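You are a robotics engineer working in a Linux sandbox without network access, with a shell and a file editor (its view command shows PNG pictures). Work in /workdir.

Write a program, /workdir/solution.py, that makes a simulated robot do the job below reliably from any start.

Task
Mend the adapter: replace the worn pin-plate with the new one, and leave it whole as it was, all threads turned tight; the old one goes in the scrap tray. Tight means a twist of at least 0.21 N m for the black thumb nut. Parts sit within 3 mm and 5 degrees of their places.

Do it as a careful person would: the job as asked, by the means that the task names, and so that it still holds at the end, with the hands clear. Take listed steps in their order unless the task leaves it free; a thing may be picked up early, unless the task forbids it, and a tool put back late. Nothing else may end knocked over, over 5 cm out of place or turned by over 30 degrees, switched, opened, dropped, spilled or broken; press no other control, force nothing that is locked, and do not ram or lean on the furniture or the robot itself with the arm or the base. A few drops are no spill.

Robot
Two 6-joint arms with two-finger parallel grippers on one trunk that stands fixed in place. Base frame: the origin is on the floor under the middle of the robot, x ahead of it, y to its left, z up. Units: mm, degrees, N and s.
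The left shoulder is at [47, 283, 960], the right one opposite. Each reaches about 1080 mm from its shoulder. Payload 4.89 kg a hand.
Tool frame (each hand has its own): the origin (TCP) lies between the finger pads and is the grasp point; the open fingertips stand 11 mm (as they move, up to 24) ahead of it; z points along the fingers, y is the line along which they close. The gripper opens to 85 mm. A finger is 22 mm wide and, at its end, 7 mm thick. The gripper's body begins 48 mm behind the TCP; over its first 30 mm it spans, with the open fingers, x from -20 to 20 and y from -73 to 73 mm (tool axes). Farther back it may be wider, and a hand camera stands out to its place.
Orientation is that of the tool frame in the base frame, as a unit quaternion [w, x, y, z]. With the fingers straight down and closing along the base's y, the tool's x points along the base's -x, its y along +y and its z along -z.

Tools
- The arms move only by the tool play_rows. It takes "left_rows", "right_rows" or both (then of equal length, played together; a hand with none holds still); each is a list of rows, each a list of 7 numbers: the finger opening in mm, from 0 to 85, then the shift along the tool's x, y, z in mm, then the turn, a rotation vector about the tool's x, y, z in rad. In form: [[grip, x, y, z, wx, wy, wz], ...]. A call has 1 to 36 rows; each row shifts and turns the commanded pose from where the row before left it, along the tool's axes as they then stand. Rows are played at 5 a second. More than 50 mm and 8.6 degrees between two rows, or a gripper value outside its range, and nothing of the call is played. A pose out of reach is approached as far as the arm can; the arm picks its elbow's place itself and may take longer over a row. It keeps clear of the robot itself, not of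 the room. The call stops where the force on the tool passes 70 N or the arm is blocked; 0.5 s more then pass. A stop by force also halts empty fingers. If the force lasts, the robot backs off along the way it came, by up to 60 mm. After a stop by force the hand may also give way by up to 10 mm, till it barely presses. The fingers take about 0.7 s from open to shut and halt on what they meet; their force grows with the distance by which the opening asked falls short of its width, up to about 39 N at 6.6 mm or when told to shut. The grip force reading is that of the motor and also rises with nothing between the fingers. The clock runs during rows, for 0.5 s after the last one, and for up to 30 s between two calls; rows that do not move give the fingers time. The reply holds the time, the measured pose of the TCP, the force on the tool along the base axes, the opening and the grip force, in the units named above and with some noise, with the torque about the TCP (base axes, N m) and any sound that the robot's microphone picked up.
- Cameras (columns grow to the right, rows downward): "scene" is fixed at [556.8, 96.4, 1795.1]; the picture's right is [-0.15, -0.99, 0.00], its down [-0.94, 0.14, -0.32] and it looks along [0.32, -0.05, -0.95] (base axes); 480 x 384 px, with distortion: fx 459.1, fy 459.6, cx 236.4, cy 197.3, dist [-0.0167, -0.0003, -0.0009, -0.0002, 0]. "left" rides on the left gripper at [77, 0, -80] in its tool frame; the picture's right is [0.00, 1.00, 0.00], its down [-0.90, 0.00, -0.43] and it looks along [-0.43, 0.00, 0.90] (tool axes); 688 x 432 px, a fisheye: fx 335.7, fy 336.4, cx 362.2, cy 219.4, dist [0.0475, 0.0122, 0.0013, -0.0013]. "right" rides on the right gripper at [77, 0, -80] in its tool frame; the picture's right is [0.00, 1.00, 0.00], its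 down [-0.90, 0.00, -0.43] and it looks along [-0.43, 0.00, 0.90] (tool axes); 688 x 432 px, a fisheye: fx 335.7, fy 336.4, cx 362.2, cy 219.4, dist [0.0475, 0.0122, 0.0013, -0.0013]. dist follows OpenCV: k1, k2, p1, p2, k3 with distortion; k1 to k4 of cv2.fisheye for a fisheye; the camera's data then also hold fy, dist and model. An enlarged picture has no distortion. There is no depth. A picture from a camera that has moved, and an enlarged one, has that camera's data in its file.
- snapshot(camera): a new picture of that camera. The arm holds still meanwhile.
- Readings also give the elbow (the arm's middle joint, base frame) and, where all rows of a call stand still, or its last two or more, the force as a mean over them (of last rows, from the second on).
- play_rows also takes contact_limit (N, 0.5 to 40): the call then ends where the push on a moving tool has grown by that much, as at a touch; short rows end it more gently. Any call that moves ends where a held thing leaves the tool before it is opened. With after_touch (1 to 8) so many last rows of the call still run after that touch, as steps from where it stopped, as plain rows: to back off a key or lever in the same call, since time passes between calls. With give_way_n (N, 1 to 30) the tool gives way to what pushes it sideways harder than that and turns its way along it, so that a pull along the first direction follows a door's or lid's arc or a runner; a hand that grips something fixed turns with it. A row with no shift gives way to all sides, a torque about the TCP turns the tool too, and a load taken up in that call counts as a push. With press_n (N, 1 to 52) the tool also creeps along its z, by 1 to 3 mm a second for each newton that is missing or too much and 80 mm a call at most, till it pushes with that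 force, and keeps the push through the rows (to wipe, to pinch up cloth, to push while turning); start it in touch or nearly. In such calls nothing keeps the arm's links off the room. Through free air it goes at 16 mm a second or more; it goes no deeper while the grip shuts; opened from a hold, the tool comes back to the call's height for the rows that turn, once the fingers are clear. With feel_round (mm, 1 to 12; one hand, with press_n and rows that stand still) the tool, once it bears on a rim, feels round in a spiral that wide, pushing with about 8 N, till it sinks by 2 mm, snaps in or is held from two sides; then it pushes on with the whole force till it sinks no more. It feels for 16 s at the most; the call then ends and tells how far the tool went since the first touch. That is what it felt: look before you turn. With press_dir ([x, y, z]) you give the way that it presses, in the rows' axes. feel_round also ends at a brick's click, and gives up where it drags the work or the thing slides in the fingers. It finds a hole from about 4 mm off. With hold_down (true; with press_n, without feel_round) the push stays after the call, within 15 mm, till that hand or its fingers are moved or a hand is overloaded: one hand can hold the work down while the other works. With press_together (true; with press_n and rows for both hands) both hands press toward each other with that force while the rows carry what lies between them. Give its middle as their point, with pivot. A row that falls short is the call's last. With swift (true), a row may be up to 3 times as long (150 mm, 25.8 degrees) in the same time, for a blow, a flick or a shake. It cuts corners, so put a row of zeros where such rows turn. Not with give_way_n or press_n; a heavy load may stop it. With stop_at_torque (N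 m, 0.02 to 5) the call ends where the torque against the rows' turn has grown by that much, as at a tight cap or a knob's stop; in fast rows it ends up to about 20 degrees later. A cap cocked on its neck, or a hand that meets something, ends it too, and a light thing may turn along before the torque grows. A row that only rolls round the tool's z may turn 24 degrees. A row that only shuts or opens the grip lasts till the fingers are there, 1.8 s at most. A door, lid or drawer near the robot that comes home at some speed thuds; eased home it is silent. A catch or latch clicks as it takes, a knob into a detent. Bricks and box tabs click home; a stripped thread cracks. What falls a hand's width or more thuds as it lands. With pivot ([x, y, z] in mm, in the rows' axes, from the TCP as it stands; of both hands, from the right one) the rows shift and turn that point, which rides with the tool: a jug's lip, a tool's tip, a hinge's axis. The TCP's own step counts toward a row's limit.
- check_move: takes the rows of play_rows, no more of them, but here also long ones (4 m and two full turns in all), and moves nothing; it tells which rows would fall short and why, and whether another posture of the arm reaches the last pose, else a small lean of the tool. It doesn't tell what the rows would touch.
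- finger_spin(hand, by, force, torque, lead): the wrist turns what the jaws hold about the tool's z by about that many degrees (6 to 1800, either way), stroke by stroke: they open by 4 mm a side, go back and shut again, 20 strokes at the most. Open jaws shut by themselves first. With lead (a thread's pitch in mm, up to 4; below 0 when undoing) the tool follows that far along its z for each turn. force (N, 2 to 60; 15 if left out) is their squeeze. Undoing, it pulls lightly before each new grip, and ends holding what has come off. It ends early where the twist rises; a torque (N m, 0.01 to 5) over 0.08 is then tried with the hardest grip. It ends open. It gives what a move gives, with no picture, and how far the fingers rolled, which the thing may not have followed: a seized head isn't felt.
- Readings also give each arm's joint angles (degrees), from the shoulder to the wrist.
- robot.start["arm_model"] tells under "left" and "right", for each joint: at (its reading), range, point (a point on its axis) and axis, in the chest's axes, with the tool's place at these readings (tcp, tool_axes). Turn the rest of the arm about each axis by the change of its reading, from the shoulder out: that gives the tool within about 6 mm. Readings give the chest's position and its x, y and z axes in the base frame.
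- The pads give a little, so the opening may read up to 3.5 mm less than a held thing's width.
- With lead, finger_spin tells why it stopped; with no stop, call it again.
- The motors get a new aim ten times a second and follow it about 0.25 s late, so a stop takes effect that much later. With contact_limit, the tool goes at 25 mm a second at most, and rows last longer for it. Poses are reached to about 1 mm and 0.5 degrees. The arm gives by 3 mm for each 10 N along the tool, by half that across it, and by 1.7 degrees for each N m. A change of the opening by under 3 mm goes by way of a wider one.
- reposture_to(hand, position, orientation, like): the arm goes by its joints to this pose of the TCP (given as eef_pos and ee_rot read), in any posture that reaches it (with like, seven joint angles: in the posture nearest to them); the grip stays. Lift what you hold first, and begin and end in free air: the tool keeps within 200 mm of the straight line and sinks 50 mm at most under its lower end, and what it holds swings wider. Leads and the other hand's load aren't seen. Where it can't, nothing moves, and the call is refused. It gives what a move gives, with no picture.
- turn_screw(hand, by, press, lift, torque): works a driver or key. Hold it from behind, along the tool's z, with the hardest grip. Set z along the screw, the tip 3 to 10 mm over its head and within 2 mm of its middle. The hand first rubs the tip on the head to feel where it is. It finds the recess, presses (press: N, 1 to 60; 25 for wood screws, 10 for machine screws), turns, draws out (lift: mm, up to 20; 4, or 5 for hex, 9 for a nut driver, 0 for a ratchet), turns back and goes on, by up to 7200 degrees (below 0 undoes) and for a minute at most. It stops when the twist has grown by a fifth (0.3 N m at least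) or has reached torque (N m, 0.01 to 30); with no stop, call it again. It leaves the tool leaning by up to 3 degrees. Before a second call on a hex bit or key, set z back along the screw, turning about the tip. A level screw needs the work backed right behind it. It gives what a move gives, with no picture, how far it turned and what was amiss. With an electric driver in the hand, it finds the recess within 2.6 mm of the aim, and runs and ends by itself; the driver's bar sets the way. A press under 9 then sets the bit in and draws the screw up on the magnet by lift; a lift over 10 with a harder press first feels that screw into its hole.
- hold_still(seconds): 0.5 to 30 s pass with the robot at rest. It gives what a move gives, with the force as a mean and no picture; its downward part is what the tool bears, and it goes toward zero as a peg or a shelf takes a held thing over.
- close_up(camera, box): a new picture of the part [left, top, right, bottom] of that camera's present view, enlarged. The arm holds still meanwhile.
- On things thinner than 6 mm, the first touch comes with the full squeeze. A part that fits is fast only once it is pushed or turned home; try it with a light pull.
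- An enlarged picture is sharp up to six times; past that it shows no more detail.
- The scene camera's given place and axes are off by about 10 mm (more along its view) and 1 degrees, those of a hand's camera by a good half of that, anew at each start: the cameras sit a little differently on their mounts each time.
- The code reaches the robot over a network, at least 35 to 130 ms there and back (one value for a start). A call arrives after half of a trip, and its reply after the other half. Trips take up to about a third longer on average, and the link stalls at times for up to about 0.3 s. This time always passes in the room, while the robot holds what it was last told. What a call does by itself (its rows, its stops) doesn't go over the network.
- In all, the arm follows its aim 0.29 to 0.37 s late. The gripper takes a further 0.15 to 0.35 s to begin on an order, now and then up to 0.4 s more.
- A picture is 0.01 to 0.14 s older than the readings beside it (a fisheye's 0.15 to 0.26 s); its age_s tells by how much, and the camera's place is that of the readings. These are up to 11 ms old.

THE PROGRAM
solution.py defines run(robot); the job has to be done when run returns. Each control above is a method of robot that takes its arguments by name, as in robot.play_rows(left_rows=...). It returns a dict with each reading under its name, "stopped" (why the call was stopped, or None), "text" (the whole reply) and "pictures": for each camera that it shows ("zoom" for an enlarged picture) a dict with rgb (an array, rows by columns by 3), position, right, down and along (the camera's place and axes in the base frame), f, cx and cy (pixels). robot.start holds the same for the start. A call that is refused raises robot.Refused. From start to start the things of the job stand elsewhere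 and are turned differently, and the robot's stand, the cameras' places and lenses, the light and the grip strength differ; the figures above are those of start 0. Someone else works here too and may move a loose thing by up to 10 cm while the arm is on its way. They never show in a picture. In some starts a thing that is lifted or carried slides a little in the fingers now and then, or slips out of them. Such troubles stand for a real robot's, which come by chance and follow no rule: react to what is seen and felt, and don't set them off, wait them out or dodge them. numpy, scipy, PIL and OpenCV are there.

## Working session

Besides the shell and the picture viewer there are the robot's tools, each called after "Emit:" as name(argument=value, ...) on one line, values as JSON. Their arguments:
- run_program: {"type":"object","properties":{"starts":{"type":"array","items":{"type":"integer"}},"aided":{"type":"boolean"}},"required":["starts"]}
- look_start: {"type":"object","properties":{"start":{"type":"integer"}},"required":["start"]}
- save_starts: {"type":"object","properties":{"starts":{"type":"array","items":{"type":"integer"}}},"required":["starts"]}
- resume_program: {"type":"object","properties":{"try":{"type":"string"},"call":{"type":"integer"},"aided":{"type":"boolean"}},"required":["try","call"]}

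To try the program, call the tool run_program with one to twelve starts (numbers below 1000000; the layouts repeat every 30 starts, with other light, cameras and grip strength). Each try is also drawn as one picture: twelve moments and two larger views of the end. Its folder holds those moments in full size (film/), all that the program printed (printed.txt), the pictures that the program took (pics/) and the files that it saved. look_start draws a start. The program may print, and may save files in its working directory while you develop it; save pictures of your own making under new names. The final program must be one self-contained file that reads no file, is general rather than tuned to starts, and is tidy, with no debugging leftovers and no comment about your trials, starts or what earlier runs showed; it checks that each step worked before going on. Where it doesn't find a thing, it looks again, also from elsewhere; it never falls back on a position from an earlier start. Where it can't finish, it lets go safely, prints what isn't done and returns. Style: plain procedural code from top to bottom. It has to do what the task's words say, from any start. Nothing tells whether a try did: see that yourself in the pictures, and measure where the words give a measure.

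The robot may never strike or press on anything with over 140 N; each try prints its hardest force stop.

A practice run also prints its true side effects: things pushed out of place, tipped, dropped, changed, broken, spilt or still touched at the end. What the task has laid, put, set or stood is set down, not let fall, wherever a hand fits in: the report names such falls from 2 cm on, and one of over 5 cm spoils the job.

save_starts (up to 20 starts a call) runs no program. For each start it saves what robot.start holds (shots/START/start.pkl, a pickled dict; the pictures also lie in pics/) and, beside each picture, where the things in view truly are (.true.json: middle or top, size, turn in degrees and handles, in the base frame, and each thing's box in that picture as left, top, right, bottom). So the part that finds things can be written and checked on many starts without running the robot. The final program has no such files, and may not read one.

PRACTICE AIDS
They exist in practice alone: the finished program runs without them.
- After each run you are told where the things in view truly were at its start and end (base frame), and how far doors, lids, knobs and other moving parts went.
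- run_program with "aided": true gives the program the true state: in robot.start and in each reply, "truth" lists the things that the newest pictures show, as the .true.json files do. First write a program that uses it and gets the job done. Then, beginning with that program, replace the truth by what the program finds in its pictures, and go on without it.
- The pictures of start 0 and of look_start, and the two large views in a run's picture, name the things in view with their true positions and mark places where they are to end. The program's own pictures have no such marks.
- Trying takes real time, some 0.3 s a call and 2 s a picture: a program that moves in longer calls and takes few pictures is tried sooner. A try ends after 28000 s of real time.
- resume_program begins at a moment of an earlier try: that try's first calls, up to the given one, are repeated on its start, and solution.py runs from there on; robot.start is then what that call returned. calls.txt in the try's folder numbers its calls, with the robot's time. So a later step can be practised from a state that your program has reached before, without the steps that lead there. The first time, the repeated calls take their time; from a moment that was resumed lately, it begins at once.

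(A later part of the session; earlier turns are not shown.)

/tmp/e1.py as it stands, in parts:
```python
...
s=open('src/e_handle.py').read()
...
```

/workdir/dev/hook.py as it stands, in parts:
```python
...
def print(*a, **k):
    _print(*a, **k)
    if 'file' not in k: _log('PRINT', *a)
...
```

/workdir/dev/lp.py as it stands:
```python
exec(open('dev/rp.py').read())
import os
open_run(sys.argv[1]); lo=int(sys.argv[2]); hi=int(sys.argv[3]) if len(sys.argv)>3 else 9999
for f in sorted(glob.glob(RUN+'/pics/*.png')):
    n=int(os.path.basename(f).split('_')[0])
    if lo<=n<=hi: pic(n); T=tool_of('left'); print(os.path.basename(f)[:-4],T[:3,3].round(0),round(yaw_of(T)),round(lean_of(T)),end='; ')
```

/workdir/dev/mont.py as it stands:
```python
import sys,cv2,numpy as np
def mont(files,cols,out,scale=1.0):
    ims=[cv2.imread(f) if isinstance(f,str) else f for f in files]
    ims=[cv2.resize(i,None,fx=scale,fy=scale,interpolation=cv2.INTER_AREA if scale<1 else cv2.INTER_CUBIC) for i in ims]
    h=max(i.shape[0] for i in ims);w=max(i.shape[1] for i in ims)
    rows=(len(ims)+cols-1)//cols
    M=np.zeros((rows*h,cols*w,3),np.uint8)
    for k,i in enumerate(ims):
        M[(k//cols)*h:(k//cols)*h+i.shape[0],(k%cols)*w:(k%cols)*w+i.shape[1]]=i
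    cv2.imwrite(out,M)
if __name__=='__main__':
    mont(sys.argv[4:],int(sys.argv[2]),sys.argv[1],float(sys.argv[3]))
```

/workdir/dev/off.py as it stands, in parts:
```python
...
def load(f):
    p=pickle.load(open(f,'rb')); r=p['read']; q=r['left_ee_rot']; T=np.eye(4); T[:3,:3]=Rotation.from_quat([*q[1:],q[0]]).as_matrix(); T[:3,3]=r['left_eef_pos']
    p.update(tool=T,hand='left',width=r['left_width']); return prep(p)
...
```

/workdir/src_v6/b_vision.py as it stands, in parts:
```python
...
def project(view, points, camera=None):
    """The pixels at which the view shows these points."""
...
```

Emit:
run_program(starts=[63,62,59,4], aided=true)

```text
start 63: the program ran to its end; ended at 528 s after 244 calls; force stops 0; side effects: none; picture: runs/034_start63/film.png
truly, at the start (base frame, mm): pin-plate middle [805.0, 507.0, 751.0], turned -65.0 degrees; white guide plate middle [835.0, 155.0, 811.0], turned -90.0 degrees; green reference board middle [835.0, 155.0, 819.0], turned -90.0 degrees; red hold-down bridge middle [835.0, 155.0, 828.0], turned -90.0 degrees; black thumb nut middle [835.0, 211.0, 852.0], turned -90.0 degrees; black thumb nut middle [835.0, 99.0, 852.0], turned -90.0 degrees; worn pin-plate middle [835.0, 155.0, 801.0], turned -90.0 degrees; scrap tray top [845.0, -155.0, 744.0], turned -90.0 degrees
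truly, at the end (base frame, mm): pin-plate middle [835.0, 155.0, 801.0], turned -90.0 degrees; white guide plate middle [835.0, 155.0, 811.0], turned -90.0 degrees; green reference board middle [835.0, 156.0, 819.0], turned -90.0 degrees; red hold-down bridge middle [835.0, 155.0, 828.0], turned -90.0 degrees; black thumb nut middle [806.0, 335.0, 748.0], turned -165.0 degrees; black thumb nut middle [885.0, 333.0, 748.0], turned -158.0 degrees; worn pin-plate middle [686.0, -35.0, 751.0], turned -90.0 degrees; scrap tray top [845.0, -155.0, 744.0], turned -90.0 degrees; adapter base middle [833.0, 155.0, 798.0], turned -90.0 degrees; adapter leaflet middle [1038.0, 88.0, 873.0], turned -88.0 degrees; scrap tray middle [845.0, -155.0, 757.0], turned -90.0 degrees; carton of heat sleeves middle [1125.0, 475.0, 762.0], turned -88.0 degrees

start 62: the program ran to its end; ended at 948 s after 409 calls; force stops 0; side effects: none; picture: runs/034_start62/film.png
truly, at the start (base frame, mm): pin-plate middle [821.0, 242.0, 751.0], turned 88.0 degrees; white guide plate middle [835.0, 55.0, 811.0], turned -90.0 degrees; green reference board middle [835.0, 55.0, 819.0], turned -90.0 degrees; red hold-down bridge middle [835.0, 55.0, 828.0], turned -90.0 degrees; black thumb nut middle [835.0, 111.0, 852.0], turned -90.0 degrees; black thumb nut middle [835.0, -1.0, 852.0], turned -90.0 degrees; worn pin-plate middle [835.0, 55.0, 801.0], turned -90.0 degrees; scrap tray top [845.0, -255.0, 744.0], turned -90.0 degrees
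truly, at the end (base frame, mm): pin-plate middle [835.0, 55.0, 801.0], turned -91.0 degrees; white guide plate middle [835.0, 55.0, 811.0], turned -90.0 degrees; green reference board middle [835.0, 55.0, 819.0], turned -90.0 degrees; red hold-down bridge middle [834.0, 54.0, 828.0], turned -90.0 degrees; black thumb nut middle [726.0, 254.0, 748.0], turned -155.0 degrees; black thumb nut middle [717.0, 172.0, 748.0], turned -149.0 degrees; worn pin-plate middle [685.0, -93.0, 751.0], turned -90.0 degrees; scrap tray top [845.0, -255.0, 744.0], turned -90.0 degrees; adapter base middle [833.0, 55.0, 798.0], turned -90.0 degrees; adapter leaflet middle [1059.0, 18.0, 873.0], turned -81.0 degrees; scrap tray middle [845.0, -255.0, 757.0], turned -90.0 degrees; carton of heat sleeves middle [1125.0, 375.0, 762.0], turned -88.0 degrees
Trying again: test.
Trying again: test.
Trying again: test.
Trying again: the bridge is not to be seen.

start 59: the program ran to its end; ended at 797 s after 342 calls; force stops 0; side effects: none; picture: runs/034_start59/film.png
truly, at the start (base frame, mm): pin-plate middle [750.0, 322.0, 751.0], turned 163.0 degrees; white guide plate middle [835.0, 105.0, 811.0], turned -90.0 degrees; green reference board middle [835.0, 105.0, 819.0], turned -90.0 degrees; red hold-down bridge middle [835.0, 105.0, 828.0], turned -90.0 degrees; black thumb nut middle [835.0, 161.0, 852.0], turned -90.0 degrees; black thumb nut middle [835.0, 49.0, 852.0], turned -90.0 degrees; worn pin-plate middle [835.0, 105.0, 801.0], turned -90.0 degrees; scrap tray top [845.0, -205.0, 744.0], turned -90.0 degrees; scrap tray middle [845.0, -205.0, 757.0], turned -90.0 degrees; adapter base middle [833.0, 105.0, 798.0], turned -90.0 degrees
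truly, at the end (base frame, mm): pin-plate middle [835.0, 105.0, 801.0], turned -91.0 degrees; white guide plate middle [835.0, 105.0, 811.0], turned -90.0 degrees; green reference board middle [835.0, 105.0, 819.0], turned -91.0 degrees; red hold-down bridge middle [835.0, 105.0, 828.0], turned -90.0 degrees; black thumb nut middle [880.0, 266.0, 748.0], turned -160.0 degrees; black thumb nut middle [721.0, 234.0, 748.0], turned -153.0 degrees; worn pin-plate middle [686.0, -45.0, 751.0], turned -90.0 degrees; scrap tray top [845.0, -205.0, 744.0], turned -90.0 degrees; adapter base middle [833.0, 105.0, 798.0], turned -90.0 degrees; adapter leaflet middle [1102.0, 124.0, 873.0], turned -78.0 degrees; scrap tray middle [845.0, -205.0, 757.0], turned -90.0 degrees; carton of heat sleeves middle [1125.0, 425.0, 762.0], turned -88.0 degrees
Trying again: test.
Trying again: test.
Trying again: test.

start 4: the program ran to its end; ended at 823 s after 349 calls; force stops 0; side effects: none; picture: runs/034_start4/film.png
truly, at the start (base frame, mm): pin-plate middle [718.0, 218.0, 751.0], turned -173.0 degrees; white guide plate middle [835.0, 105.0, 811.0], turned -90.0 degrees; green reference board middle [835.0, 105.0, 819.0], turned -90.0 degrees; red hold-down bridge middle [835.0, 105.0, 828.0], turned -90.0 degrees; black thumb nut middle [835.0, 161.0, 852.0], turned -90.0 degrees; black thumb nut middle [835.0, 49.0, 852.0], turned -90.0 degrees; worn pin-plate middle [835.0, 105.0, 801.0], turned -90.0 degrees; scrap tray top [845.0, -205.0, 744.0], turned -90.0 degrees
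truly, at the end (base frame, mm): pin-plate middle [835.0, 105.0, 801.0], turned -91.0 degrees; white guide plate middle [835.0, 105.0, 811.0], turned -90.0 degrees; green reference board middle [835.0, 105.0, 819.0], turned -90.0 degrees; red hold-down bridge middle [835.0, 105.0, 828.0], turned -91.0 degrees; black thumb nut middle [820.0, 306.0, 748.0], turned -160.0 degrees; black thumb nut middle [740.0, 312.0, 748.0], turned -154.0 degrees; worn pin-plate middle [685.0, -44.0, 751.0], turned -90.0 degrees; scrap tray top [845.0, -205.0, 744.0], turned -90.0 degrees; adapter base middle [833.0, 105.0, 798.0], turned -91.0 degrees; adapter leaflet middle [1098.0, 2.0, 873.0], turned -72.0 degrees; scrap tray middle [845.0, -205.0, 757.0], turned -90.0 degrees; carton of heat sleeves middle [1125.0, 425.0, 762.0], turned -88.0 degrees
Trying again: test.
Trying again: test.
Trying again: test.
```

```bash
cd /workdir; for r in 62 59 4; do echo == $r; grep -E "STEP (7|8|10)|push_free|EXAMINE|PRINT|END" runs/034_start$r/log.txt | sed 's/  */ /g' | cut -c1-210; done
```

```text
== 62
 193 414.5 STEP 7 bring left new pin-plate wall 633
 194 420.3 travel push_free l 25 [859.2, 241.2, 792.7] [176.5 -1.3 -24.7] q -0.4 F [1.1, 0.3, -0.2] Mz -0.03 w 0.0
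 195 423.2 move push_free l 11 [858.9, 236.9, 766.4] [176.5 -1.6 -25.2] q 0.0 F [0.4, 0.6, 1.4] Mz 0.0 w 0.0
 196 431.1 move push_free l 36 [794.3, 245.4, 773.5] [176.6 -1.7 -25.2] q -0.3 F [4.6, 1.3, 4.8] Mz 0.01 w 0.0
 197 432.9 move push_free l 5 [793.3, 246.7, 794.6] [176.5 -1.8 -24.8] q -0.4 F [-0.4, 1.0, -0.1] Mz -0.02 w 0.0
 197 432.9 PRINT Trying again: test.
 209 447.9 EXAMINE 026 new pin-plate [822.52 241.83] True [766.09 246.36 746.49] yaw -95 tilt 0 e 0.61 ([766.0, 247.0, 751.0], 85.0, 0) 19s
 250 563.5 STEP 8 bring left guide plate wall 816
 251 569.3 travel push_free l 24 [761.9, 385.0, 791.5] [178. -0.7 -24.9] q -10.8 F [-0.2, 0.1, -1.0] Mz 0.0 w 0.0
 252 572.2 move push_free l 11 [758.3, 385.2, 768.6] [178. -1. -24.7] q -10.9 F [-0.2, 0.4, 0.5] Mz -0.02 w 0.0
 253 578.7 move push_free l 35 [708.2, 384.3, 773.2] [178.1 -0.9 -25.5] q -11.5 F [0.1, -0.9, 1.3] Mz 0.06 w 0.0 the left forearm leant on something, up to 72 N hardest press of base, trunk or arm so far: 69 N 
 254 580.4 move push_free l 5 [709.3, 384.3, 800.0] [178.2 -0.7 -25.5] q -11.4 F [-0.1, 0.6, 0.2] Mz -0.01 w 0.0 the left forearm leant on something, up to 23 N hardest press of base, trunk or arm so far: 69 N 
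 254 580.4 PRINT Trying again: test.
 266 594.4 EXAMINE 048 guide plate [721.37 386.74] True [679.47 387.56 745.53] yaw 88 tilt 0 e 0.61 ([680.0, 388.0, 749.0], -92.0, 0) 19s
 278 625.9 EXAMINE 063 board [721.37 386.74] True [680.25 387.51 751.18] yaw 88 tilt 0 e 0.70 ([680.0, 388.0, 757.0], -92.0, 0) 13s
 303 690.3 STEP 10 bring left bridge wall 1023
 304 696.1 travel push_free l 24 [951.4, 329.7, 791.9] [180.5 0.3 -25.2] q -2.5 F [-0.8, 0.2, -0.5] Mz 0.02 w 0.0 hardest press of base, trunk or arm so far: 69 N stops so far: 1
 305 699.1 move push_free l 11 [948.9, 334.1, 768.1] [180.5 -0.1 -25. ] q -2.7 F [0.3, 0.6, -0.4] Mz -0.02 w 0.0 hardest press of base, trunk or arm so far: 69 N stops so far: 1
 306 706.6 move push_free l 34 [886.8, 329.7, 767.0] [180.5 0.3 -25.1] q -2.7 F [0.4, 0.5, 0.6] Mz -0.01 w 0.0 hardest press of base, trunk or arm so far: 69 N stops so far: 1
 307 708.4 move push_free l 5 [886.6, 331.3, 791.9] [180.5 0.3 -25.1] q -2.8 F [-0.6, -0.8, 0.0] Mz 0.0 w 0.0 hardest press of base, trunk or arm so far: 69 N stops so far: 1
 307 708.4 PRINT Trying again: test.
 319 723.6 EXAMINE 081 bridge [918.32 332.2 ] False ([891.0, 331.0, 752.0], -90.0, 90) 16s
 333 761.0 EXAMINE 087 bridge [887.5 332.5] True [890.4 331.22 752.4 ] yaw 91 tilt 90 e 0.75 ([891.0, 331.0, 752.0], -90.0, 90) 19s
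 336 787.3 PRINT Trying again: the bridge is not to be seen.
 348 805.4 EXAMINE 099 bridge [906.4 331.46] True [955.34 306.04 752.93] yaw -96 tilt 90 e 0.72 ([956.0, 306.0, 752.0], -97.0, 90) 17s
 409 948.3 END wall 1354
== 59
 182 395.8 STEP 7 bring left new pin-plate wall 629
 183 401.4 travel push_free l 24 [827.1, 299.1, 794.1] [163. -7.2 -23.8] q -18.9 F [0.5, 0.1, 0.2] Mz -0.01 w 0.0
 184 404.3 move push_free l 11 [826.9, 299.2, 766.2] [163. -7.2 -23.8] q -18.9 F [0.8, -0.6, 1.6] Mz 0.01 w 0.0
 185 411.9 move push_free l 35 [763.1, 318.4, 769.0] [163. -7.1 -24.1] q -20.9 F [2.6, -0.6, 3.5] Mz -0.03 w 0.0
 186 413.6 move push_free l 5 [763.3, 317.3, 793.3] [163. -7.2 -23.9] q -20.8 F [-0.6, 0.0, -0.4] Mz 0.04 w 0.0
 186 413.6 PRINT Trying again: test.
 198 429.0 EXAMINE 026 new pin-plate [749.14 322.62] True [691.39 339.95 746.11] yaw -17 tilt 0 e 0.67 ([692.0, 340.0, 751.0], 163.0, 0) 21s
 224 511.9 STEP 8 bring left guide plate wall 781
 225 517.4 travel push_free l 23 [836.9, 468.7, 794.8] [180. 0.2 -25. ] q -14.1 F [-0.1, -0.6, 0.6] Mz 0.01 w 0.0
 226 520.5 move push_free l 12 [837.2, 468.4, 766.4] [180.2 -0.2 -25. ] q -14.0 F [0.2, -0.8, -0.9] Mz -0.03 w 0.0
 227 528.1 move push_free l 35 [772.0, 468.8, 769.8] [180. 0.2 -25.3] q -15.6 F [3.4, 0.3, 2.9] Mz -0.02 w 0.0
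 228 529.9 move push_free l 5 [771.3, 468.8, 792.5] [180. 0.2 -25.1] q -15.6 F [-0.2, -0.4, 1.2] Mz 0.02 w 0.0
 228 529.9 PRINT Trying again: test.
 240 544.0 EXAMINE 048 guide plate [799.72 468.57] True [741.14 468.59 745.38] yaw 90 tilt 0 e 0.73 ([742.0, 469.0, 749.0], -90.0, 0) 14s
 252 574.6 EXAMINE 063 board [799.72 468.57] True [741.43 468.22 750.76] yaw 90 tilt 0 e 0.67 ([742.0, 469.0, 757.0], -90.0, 0) 14s
 274 636.3 STEP 10 bring left bridge wall 993
 275 642.0 travel push_free l 24 [923.5, 400.7, 793.1] [180.4 0.2 -25.1] q -7.4 F [0.2, 0.2, -0.9] Mz -0.02 w 0.2
 276 644.9 move push_free l 11 [920.1, 400.9, 767.1] [180.4 0.2 -25.1] q -7.5 F [-0.5, -0.7, -0.1] Mz -0.02 w 0.2
 277 652.6 move push_free l 35 [855.6, 401.2, 767.0] [180.4 0.2 -25.2] q -8.3 F [2.5, -1.3, 2.1] Mz 0.0 w 0.2
 278 654.3 move push_free l 5 [854.4, 400.8, 790.5] [180.4 0.2 -25.1] q -8.2 F [0.4, -0.7, 0.2] Mz 0.01 w 0.2
 278 654.3 PRINT Trying again: test.
 290 668.4 EXAMINE 081 bridge [888.99 400.46] True [859.83 400.15 751.81] yaw -89 tilt 90 e 0.69 ([860.0, 400.0, 752.0], -90.0, 90) 19s
 342 797.1 END wall 1192
== 4
 192 423.1 STEP 7 bring left new pin-plate wall 647
 192 423.1 PRINT Trying again: test.
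 204 439.6 EXAMINE 026 new pin-plate [717.74 216.71] True [717.55 218.11 747.04] yaw 7 tilt 0 e 0.81 ([718.0, 218.0, 751.0], -173.0, 0) 20s
 235 528.9 STEP 8 bring left guide plate wall 783
 236 534.8 travel push_free l 24 [841.7, 441.6, 792.9] [179.9 -0.1 -24.8] q -12.2 F [0.7, 0.6, 0.1] Mz -0.01 w 0.0
 237 537.7 move push_free l 11 [843.0, 441.7, 767.2] [179.9 -0.1 -24.8] q -12.2 F [0.2, -0.4, -0.7] Mz -0.01 w 0.0
 238 545.7 move push_free l 36 [776.1, 442.3, 766.5] [179.9 -0.1 -25.3] q -13.5 F [1.2, 1.0, 2.9] Mz 0.0 w 0.0
 239 547.5 move push_free l 5 [776.3, 442.4, 790.4] [179.9 -0.1 -25.2] q -13.5 F [-0.7, 0.7, 0.3] Mz -0.02 w 0.0
 239 547.5 PRINT Trying again: test.
 251 562.4 EXAMINE 048 guide plate [805.01 441.52] True [743.86 440.95 745.34] yaw 90 tilt 0 e 0.73 ([744.0, 441.0, 749.0], -90.0, 0) 14s
 263 593.6 EXAMINE 063 board [805.01 441.52] True [744.67 440.78 750.9 ] yaw 90 tilt 0 e 0.76 ([745.0, 441.0, 757.0], -90.0, 0) 15s
 282 652.9 STEP 10 bring left bridge wall 980
 283 659.0 travel push_free l 25 [930.4, 315.4, 793.1] [180. -0.1 -25. ] q -2.0 F [-0.2, -0.5, 0.3] Mz 0.01 w 0.2
 284 662.0 move push_free l 11 [930.4, 315.3, 767.8] [180. -0.1 -25. ] q -2.0 F [-0.9, 1.2, 0.5] Mz 0.01 w 0.2
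 285 670.0 move push_free l 36 [863.7, 315.3, 767.7] [180. -0.1 -25.1] q -2.2 F [2.9, -1.0, 2.2] Mz -0.01 w 0.2
 286 671.8 move push_free l 5 [863.2, 315.4, 791.1] [180. -0.1 -25.1] q -2.2 F [-0.4, -0.7, -0.1] Mz -0.02 w 0.2
 286 671.8 PRINT Trying again: test.
 298 687.7 EXAMINE 080 bridge [897.36 315.06] True [868.85 315.11 752.5 ] yaw 90 tilt 90 e 0.80 ([869.0, 315.0, 752.0], -90.0, 90) 19s
 349 822.4 END wall 1187
```

```bash
cd /workdir && grep -l "leant on" runs/*/log.txt; grep -h "leant on" runs/*/log.txt | sed 's/  */ /g' | cut -c1-420; ls runs/034_start62/film
```

```text
runs/034_start62/log.txt
 253 578.7 move push_free l 35 [708.2, 384.3, 773.2] [178.1 -0.9 -25.5] q -11.5 F [0.1, -0.9, 1.3] Mz 0.06 w 0.0 the left forearm leant on something, up to 72 N hardest press of base, trunk or arm so far: 69 N stops so far: 1 stopped in row 30 (left hand): the arm was blocked (forearm on something outside); the commanded pose is now the measured one
 254 580.4 move push_free l 5 [709.3, 384.3, 800.0] [178.2 -0.7 -25.5] q -11.4 F [-0.1, 0.6, 0.2] Mz -0.01 w 0.0 the left forearm leant on something, up to 23 N hardest press of base, trunk or arm so far: 69 N stops so far: 1
00_0s.png
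01_37s.png
02_75s.png
03_101s.png
04_144s.png
05_205s.png
06_292s.png
07_403s.png
08_591s.png
09_696s.png
10_831s.png
11_948s.png
```

View /workdir/runs/034_start62/film.png

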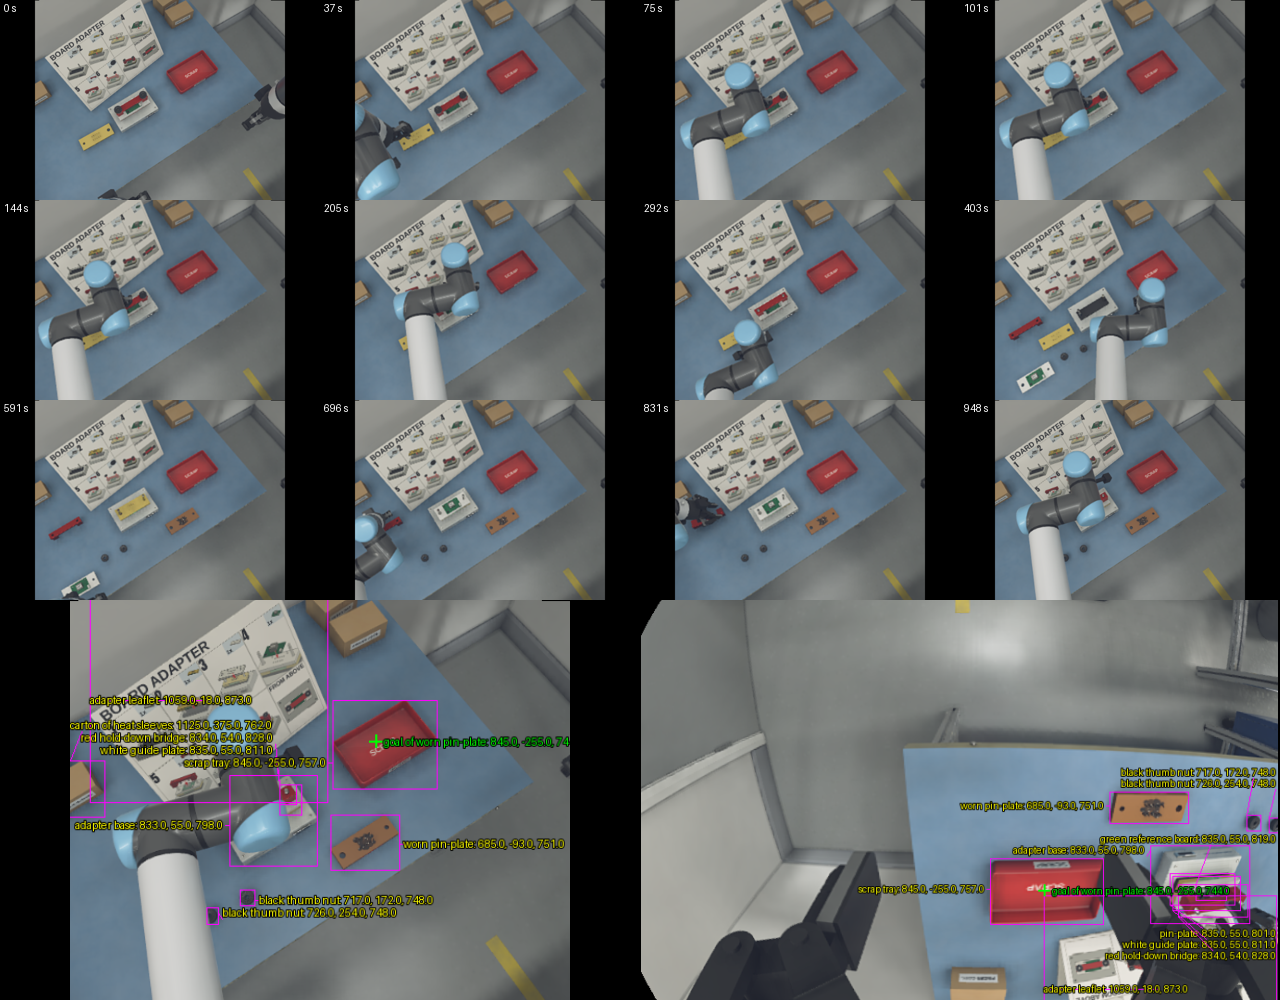

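```bash
cd /workdir && python - <<'E'
import pickle,numpy as np,glob
for k in sorted(int(f.split('/')[1]) for f in glob.glob('shots/*')):
    d=pickle.load(open(f'shots/{k}/start.pkl','rb')); s=d['pictures']['scene']
    print(k,np.round(s['position']),np.round(s['along'],2),'elbow',d['left_elbow'],d['right_elbow'],d['left_joint angles'])
print(d['arm_model']['left'])
E
```

```text
0 [ 557.   96. 1795.] [ 0.32 -0.05 -0.95] elbow [28.8, 415.8, 1380.9] [108.8, -396.0, 1382.7] [5.2, -4.4, 0.0, 98.4, 93.9, 90.0, 5.2]
1 [ 496.  131. 1755.] [ 0.38 -0.09 -0.92] elbow [141.7, 407.2, 1377.8] [68.1, -410.2, 1385.5] [1.7, 11.1, 0.0, 90.8, 101.8, 90.0, 1.7]
2 [ 546.   34. 1778.] [ 0.23 -0.08 -0.97] elbow [70.9, 416.5, 1384.5] [68.3, -411.6, 1384.5] [-7.5, 1.5, 0.0, 96.2, 97.7, 90.0, -7.5]
3 [ 418.  843. 1497.] [ 0.41 -0.65 -0.64] elbow [29.7, 411.9, 1384.7] [65.4, -409.9, 1386.0] [-2.5, -4.4, 0.0, 105.0, 100.6, 90.0, -2.5]
4 [ 492.   27. 1734.] [ 0.3  -0.02 -0.95] elbow [46.2, 416.6, 1385.2] [108.5, -396.2, 1379.8] [8.3, -1.5, 0.0, 91.5, 90.0, 90.0, 8.3]
5 [ 439. -330. 1630.] [ 0.39  0.55 -0.74] elbow [184.0, 443.3, 1367.0] [198.5, -405.8, 1360.8] [-13.6, 17.1, 0.0, 85.3, 102.4, 90.0, -13.6]
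6 [ 565.  285. 1768.] [ 0.19 -0.23 -0.96] elbow [64.8, 414.6, 1385.2] [135.9, -404.3, 1377.5] [-1.8, 0.6, 0.0, 91.3, 91.9, 90.0, -1.8]
7 [ 401.  291. 2067.] [ 0.31 -0.17 -0.93] elbow [155.4, 439.8, 1374.2] [137.2, -385.2, 1377.4] [-14.7, 13.4, 0.0, 87.3, 100.7, 90.0, -14.7]
8 [ 689.  821. 1451.] [ 0.08 -0.74 -0.67] elbow [157.2, 425.6, 1374.5] [211.3, -401.9, 1355.8] [-6.9, 13.5, 0.0, 89.4, 102.9, 90.0, -6.9]
9 [ 282.   14. 2090.] [ 0.41  0.1  -0.91] elbow [5.7, 396.9, 1382.1] [148.1, -393.1, 1376.3] [-13.9, -8.1, 0.0, 99.5, 91.4, 90.0, -13.9]
10 [ 565.  273. 1798.] [ 0.15 -0.1  -0.98] elbow [67.6, 415.9, 1381.9] [139.4, -385.6, 1374.8] [-8.1, 0.9, 0.0, 96.0, 96.9, 90.0, -8.1]
11 [ 608.   12. 1749.] [ 0.21  0.06 -0.97] elbow [118.9, 419.2, 1383.0] [128.4, -388.4, 1376.9] [-6.5, 8.1, 0.0, 94.2, 102.3, 90.0, -6.4]
12 [ 589.   90. 1780.] [ 0.2  -0.01 -0.98] elbow [100.5, 423.4, 1386.1] [133.5, -400.4, 1377.3] [-14.1, 5.2, 0.0, 96.3, 101.5, 90.0, -14.1]
13 [ 535.  191. 1848.] [ 0.28 -0.02 -0.96] elbow [136.4, 440.8, 1380.3] [88.9, -398.7, 1382.2] [-18.3, 10.7, 0.0, 88.2, 98.9, 90.0, -18.3]
14 [ 616.  404. 1784.] [ 0.21 -0.26 -0.94] elbow [82.6, 421.2, 1385.5] [164.3, -367.2, 1367.7] [-22.4, 3.0, 0.0, 90.9, 93.9, 90.0, -22.4]
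15 [ 407.  161. 1754.] [ 0.41 -0.09 -0.91] elbow [16.5, 407.6, 1382.8] [131.1, -401.4, 1378.7] [-5.3, -5.4, 0.0, 104.1, 98.7, 90.0, -5.3]
16 [ 641.  341. 1733.] [ 0.24 -0.28 -0.93] elbow [113.3, 425.1, 1384.1] [113.2, -403.6, 1380.6] [-11.2, 7.1, 0.0, 93.4, 100.5, 90.0, -11.2]
17 [ 582.  667. 1537.] [ 0.26 -0.65 -0.72] elbow [106.8, 423.0, 1382.3] [127.3, -390.7, 1379.6] [-15.5, 5.9, 0.0, 87.8, 93.7, 90.0, -15.5]
18 [ 604.   49. 1804.] [ 0.28 -0.02 -0.96] elbow [57.3, 413.4, 1382.2] [105.2, -408.9, 1383.0] [-0.2, -0.4, 0.0, 104.3, 103.9, 90.0, -0.2]
19 [ 504.   33. 1769.] [ 0.38  0.   -0.93] elbow [136.1, 438.8, 1379.4] [104.7, -401.8, 1378.7] [-19.3, 10.5, 0.0, 79.8, 90.2, 90.0, -19.3]
20 [ 656.  105. 1814.] [ 0.23 -0.01 -0.97] elbow [26.6, 413.9, 1384.4] [118.9, -392.8, 1380.1] [5.3, -4.3, 0.0, 97.7, 93.3, 90.0, 5.3]
21 [ 602.   79. 1780.] [ 0.2  -0.04 -0.98] elbow [43.8, 409.7, 1384.0] [106.0, -399.7, 1383.0] [-9.9, -2.5, 0.0, 104.7, 102.2, 90.0, -9.9]
22 [ 452.   32. 1802.] [ 0.36  0.1  -0.93] elbow [143.9, 418.1, 1379.3] [100.0, -405.0, 1385.8] [-3.4, 11.3, 0.0, 81.9, 93.2, 90.0, -3.4]
23 [  76. 1182. 1909.] [ 0.44 -0.65 -0.62] elbow [95.1, 416.2, 1383.6] [127.6, -405.6, 1379.9] [-7.9, 4.7, 0.0, 86.3, 91.0, 90.0, -7.9]
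24 [ 600.   13. 1796.] [ 0.22  0.07 -0.97] elbow [72.3, 411.5, 1385.9] [113.8, -397.2, 1381.2] [-3.6, 1.7, 0.0, 97.1, 98.8, 90.0, -3.6]
25 [ 473.   81. 1731.] [ 0.36 -0.1  -0.93] elbow [168.8, 416.3, 1372.0] [166.0, -397.2, 1372.0] [-2.2, 14.7, 0.0, 83.3, 98.0, 90.0, -2.2]
26 [ 516.  -70. 1767.] [ 0.34  0.16 -0.93] elbow [153.7, 417.6, 1376.5] [99.6, -402.5, 1382.9] [-2.5, 12.6, 0.0, 80.6, 93.3, 90.0, -2.5]
27 [ 479.  192. 1767.] [ 0.35 -0.09 -0.93] elbow [1.8, 391.2, 1378.9] [117.9, -396.9, 1382.2] [-20.7, -8.7, 0.0, 106.0, 97.3, 90.0, -20.7]
28 [ 476.  256. 2115.] [ 0.26 -0.11 -0.96] elbow [51.2, 414.0, 1383.9] [167.1, -392.1, 1369.8] [-5.1, -1.1, 0.0, 102.5, 101.5, 90.0, -5.1]
29 [ 620. -260. 1709.] [ 0.13  0.33 -0.93] elbow [166.1, 422.4, 1370.1] [118.6, -397.2, 1379.1] [-4.3, 14.4, 0.0, 80.5, 95.0, 90.0, -4.3]
33 [ 481.  434. 1780.] [ 0.31 -0.21 -0.93] elbow [5.5, 395.2, 1380.2] [157.9, -370.1, 1367.7] [-16.9, -7.8, 0.0, 96.9, 89.1, 90.0, -16.9]
34 [ 656. -289. 1693.] [ 0.14  0.35 -0.93] elbow [125.0, 409.7, 1381.4] [131.9, -407.0, 1378.4] [2.8, 8.9, 0.0, 85.3, 94.2, 90.0, 2.9]
39 [ 434.  630. 1612.] [ 0.4  -0.51 -0.76] elbow [11.5, 402.2, 1379.8] [132.2, -388.3, 1377.0] [-12.8, -7.1, 0.0, 105.3, 98.2, 90.0, -12.8]
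42 [ 489. -115. 2083.] [ 0.23  0.18 -0.96] elbow [145.7, 421.9, 1374.3] [131.3, -398.6, 1377.7] [-6.7, 11.6, 0.0, 89.6, 101.2, 90.0, -6.6]
45 [ 468.   35. 1790.] [ 0.34  0.03 -0.94] elbow [9.7, 409.8, 1384.4] [123.3, -394.5, 1380.4] [-5.0, -6.9, 0.0, 110.9, 104.0, 90.0, -5.0]
46 [ 566.   17. 1790.] [ 0.34  0.02 -0.94] elbow [63.0, 411.1, 1385.2] [118.3, -394.9, 1380.3] [3.1, -0.1, 0.0, 103.0, 102.9, 90.0, 3.1]
47 [ 391.  226. 2089.] [ 0.28 -0.12 -0.95] elbow [118.9, 433.6, 1380.6] [76.1, -407.6, 1383.2] [-17.3, 8.0, 0.0, 83.7, 91.7, 90.0, -17.3]
48 [ 566.  267. 1746.] [ 0.31 -0.26 -0.92] elbow [164.5, 443.5, 1373.6] [142.6, -403.2, 1379.7] [-16.2, 14.3, 0.0, 89.1, 103.4, 90.0, -16.2]
63 [ 514.  -38. 1823.] [ 0.25  0.17 -0.95] elbow [109.9, 418.5, 1380.9] [74.5, -405.8, 1386.2] [-8.4, 6.7, 0.0, 87.8, 94.5, 90.0, -8.4]
{'at': [-8.37, 6.68, 0.0, 87.79, 94.47, 89.99, -8.36], 'range': [[-170.0, 170.0], [-95.0, 112.0], [0.0, 0.0], [2.0, 164.0], [-66.0, 273.0], [-170.0, 170.0], [-175.0, 175.0]], 'point': [[60.0, 420.0, 0.0], [80.1, 283.5, 0.0], [80.1, 283.5, 0.0], [109.9, 420.3, 422.1], [496.6, 477.2, 391.6], [515.1, 351.5, 391.6], [614.0, 366.1, 291.6]], 'axis': [[0.0, 0.0, -1.0], [-0.1456, 0.9893, 0.0], [0.0, 0.0, 0.0], [-0.1456, 0.9893, 0.0], [0.1456, -0.9893, 0.0], [0.9893, 0.1456, 0.0001], [-0.0001, 0.0002, 1.0]], 'slides': [False, False, False, False, False, False, False], 'tcp': [614.0, 366.0, 149.5], 'tool_axes': [[-1.0, -0.0002, -0.0001], [-0.0002, 1.0, -0.0002], [0.0001, -0.0002, -1.0]]}
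```

Emit:
save_starts(starts=[62])

```text
shots/62: start.pkl, pics/000_scene.true.json, pics/000_right.true.json, pics/000_left.true.json
```

```bash
cd /workdir && ls runs/034_start62/pics | head -80 | tr '\n' ' '; python dev/lp.py runs/034_start62 0 90
```

```text
000_left.json 000_left.png 000_right.json 000_right.png 000_scene.json 000_scene.png 004_left.json 004_left.png 007_left.json 007_left.png 008_zoom.json 008_zoom.png 010_left.json 010_left.png 011_zoom.json 011_zoom.png 014_left.json 014_left.png 015_zoom.json 015_zoom.png 018_left.json 018_left.png 019_zoom.json 019_zoom.png 022_left.json 022_left.png 025_left.json 025_left.png 029_zoom.json 029_zoom.png 030_zoom.json 030_zoom.png 092_zoom.json 092_zoom.png 093_left.json 093_left.png 103_zoom.json 103_zoom.png 104_zoom.json 104_zoom.png 160_zoom.json 160_zoom.png 161_left.json 161_left.png 170_zoom.json 170_zoom.png 171_zoom.json 171_zoom.png 184_zoom.json 184_zoom.png 185_left.json 185_left.png 193_zoom.json 193_zoom.png 194_zoom.json 194_zoom.png 204_zoom.json 204_zoom.png 205_left.json 205_left.png 213_zoom.json 213_zoom.png 214_zoom.json 214_zoom.png 226_zoom.json 226_zoom.png 228_left.json 228_left.png 241_left.json 241_left.png 244_left.json 244_left.png 247_left.json 247_left.png 250_left.json 250_left.png 254_zoom.json 254_zoom.png 262_zoom.json 262_zoom.png 000_left [ 510.  233. 1074.] 180 0; 000_right [ 510.  233. 1074.] 180 0; 000_scene [ 510.  233. 1074.] 180 0; 004_left [ 752.  280. 1031.] 180 0; 007_left [828.  52. 928.] 90 0; 008_zoom [828.  52. 928.] 90 0; 010_left [836.  56. 932.] -180 0; 011_zoom [836.  56. 932.] -180 0; 014_left [775.  55. 914.] 180 30; 015_zoom [775.  55. 914.] 180 30; 018_left [833.  57. 930.] -90 0; 019_zoom [833.  57. 930.] -90 0; 022_left [ 750.   50. 1031.] 180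 0; 025_left [ 750.  277. 1030.] 180 0; 029_zoom [836. 112. 898.] -180 0; 030_zoom [836. 112. 898.] -180 0; 
```

View /workdir/shots/62/pics/000_left.png

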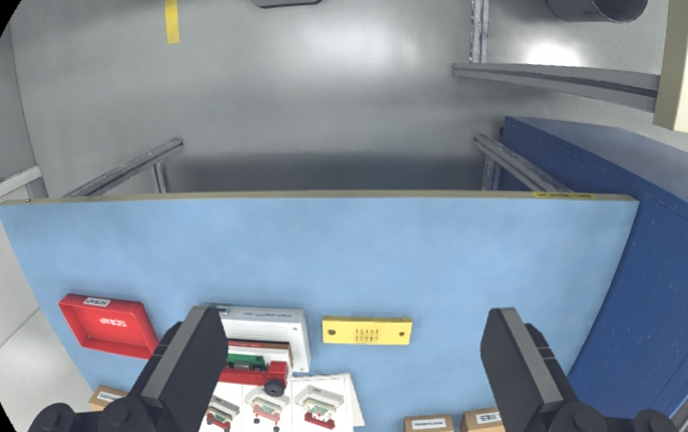

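```bash
cd /workdir && python dev/lp.py runs/034_start62 300 345; echo; python dev/mont.py dev/o.png 3 0.75 shots/{0,2,3,10,14,25}/pics/000_left.png runs/034_start62/pics/{004,205}_left.png $(ls runs/034_start62/pics/3[0-3]*_left.png | head -4)
```

```text
302_left [688. 356. 908.] -180 0; 305_left [685. 473. 912.] -180 0; 309_left [579. 354. 911.] -180 0; 312_left [681. 236. 910.] 180 0; 315_left [690. 353. 912.] -180 0; 318_left [682. 476. 910.] -180 0; 322_left [582. 354. 908.] -180 0; 325_left [680. 236. 911.] -180 0; 328_zoom [678. 386. 788.] 89 0; 337_zoom [834.  55. 887.] 90 1; 338_zoom [834.  55. 887.] 90 1; 
```

View /workdir/dev/o.png

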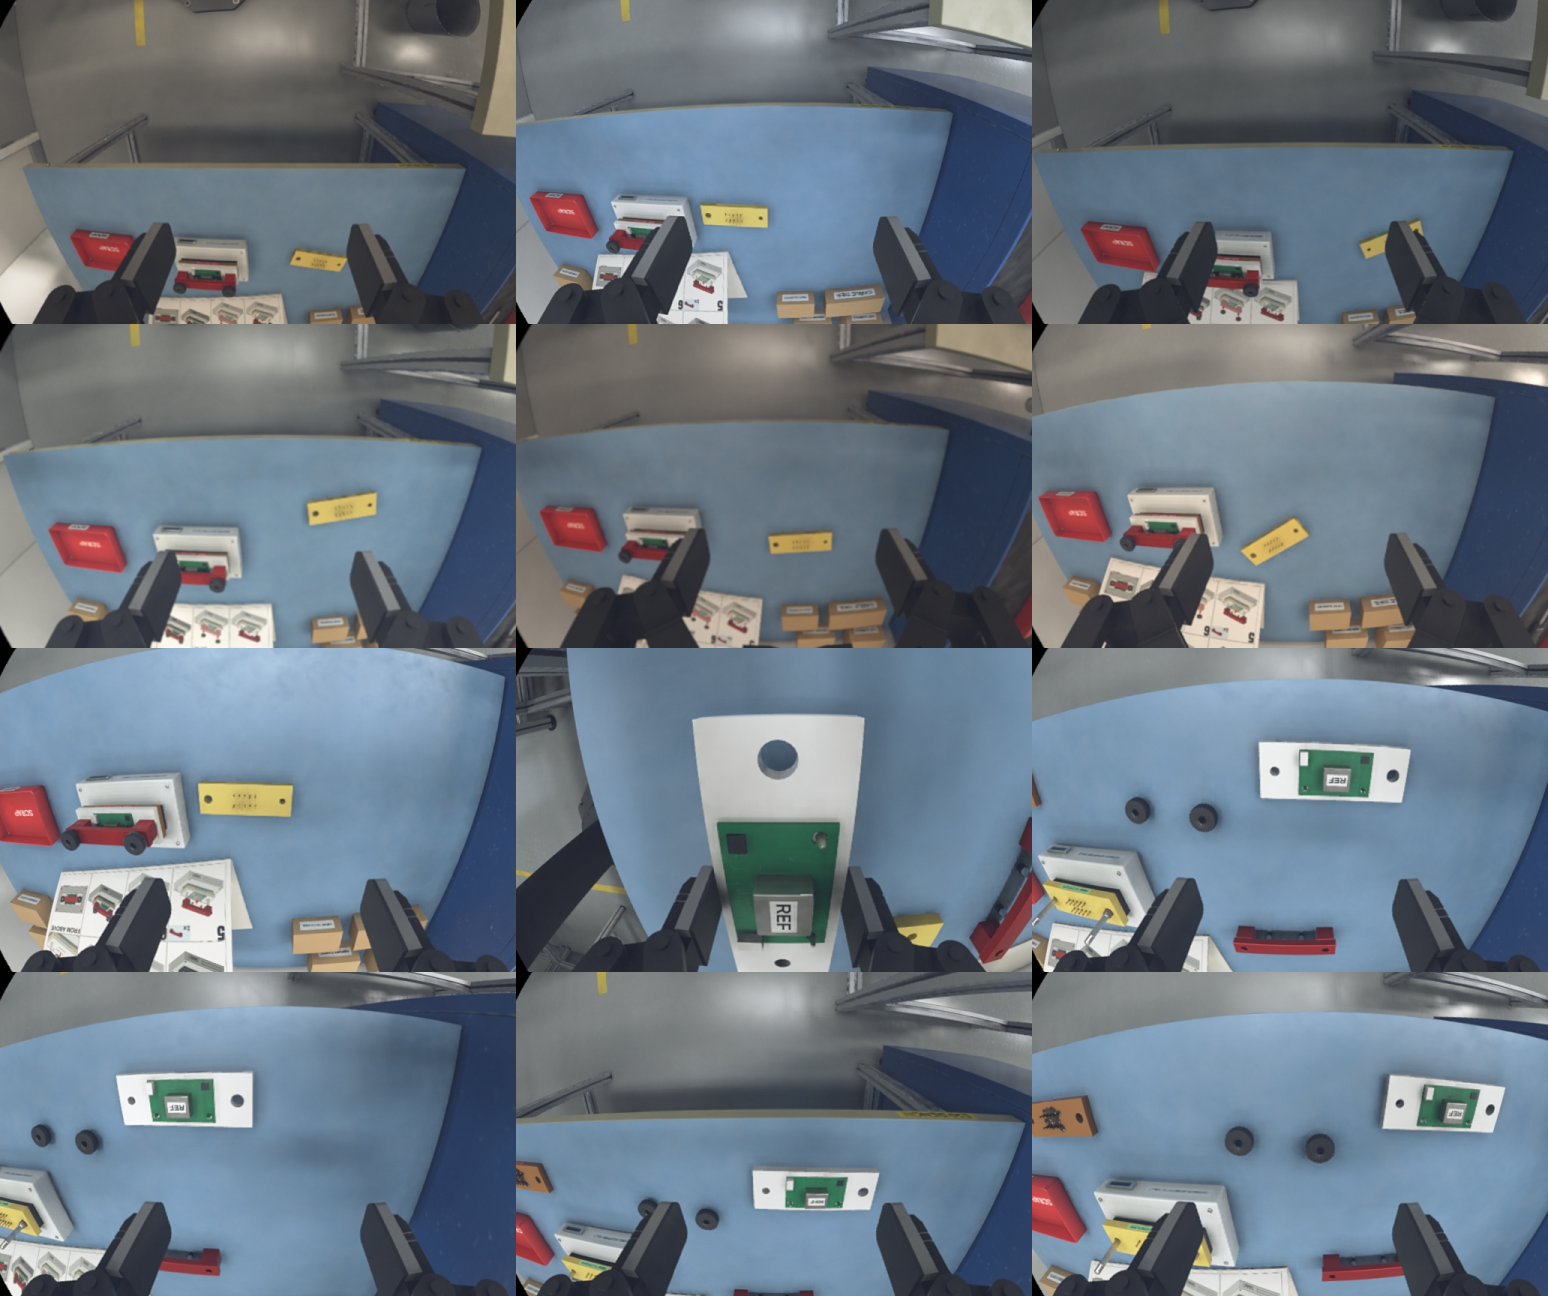

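```bash
cd /workdir && cat > dev/w4.py <<'E'
exec(open('dev/rp.py').read())
from scipy.optimize import least_squares
obs={0:((473,128),(483,136)),2:((413,27),(429,27)),3:((497,95),(511,98)),10:((490,54),(503,57)),14:((392,27),(406,28)),62:((491,92),(506,96))}
V=[]
for k,o in obs.items():
    d=pickle.load(open('shots/%d/start.pkl'%k,'rb')); p=d['pictures']['left']
    C=np.eye(4); C[:3]=np.transpose([p[x] for x in ('right','down','along','position')])
    b=[t['centre'] for t in json.load(open('shots/%d/pics/000_scene.true.json'%k))['things'] if t['name']=='worn pin-plate'][0]
    V.append((p,C,np.r_[b[:2],0],np.array(o)/0.75))
for i in (0,1):
    r=least_squares(lambda x:np.hstack([project(p,(x+b)[None],C)[0]-o[i] for p,C,b,o in V]),[-350,500,880])
    print(r.x,r.fun.round())
E
python dev/w4.py
```

```text
[-373.07  446.94  891.48] [ -0.   0. -11.   4.   4.  -3.   3.  -4.  17.  -6. -12.   7.]
[-372.34  455.31  910.06] [  2.  -4. -12.   5.   5.  -1.   4.  -4.  16.  -7. -13.   8.]
```

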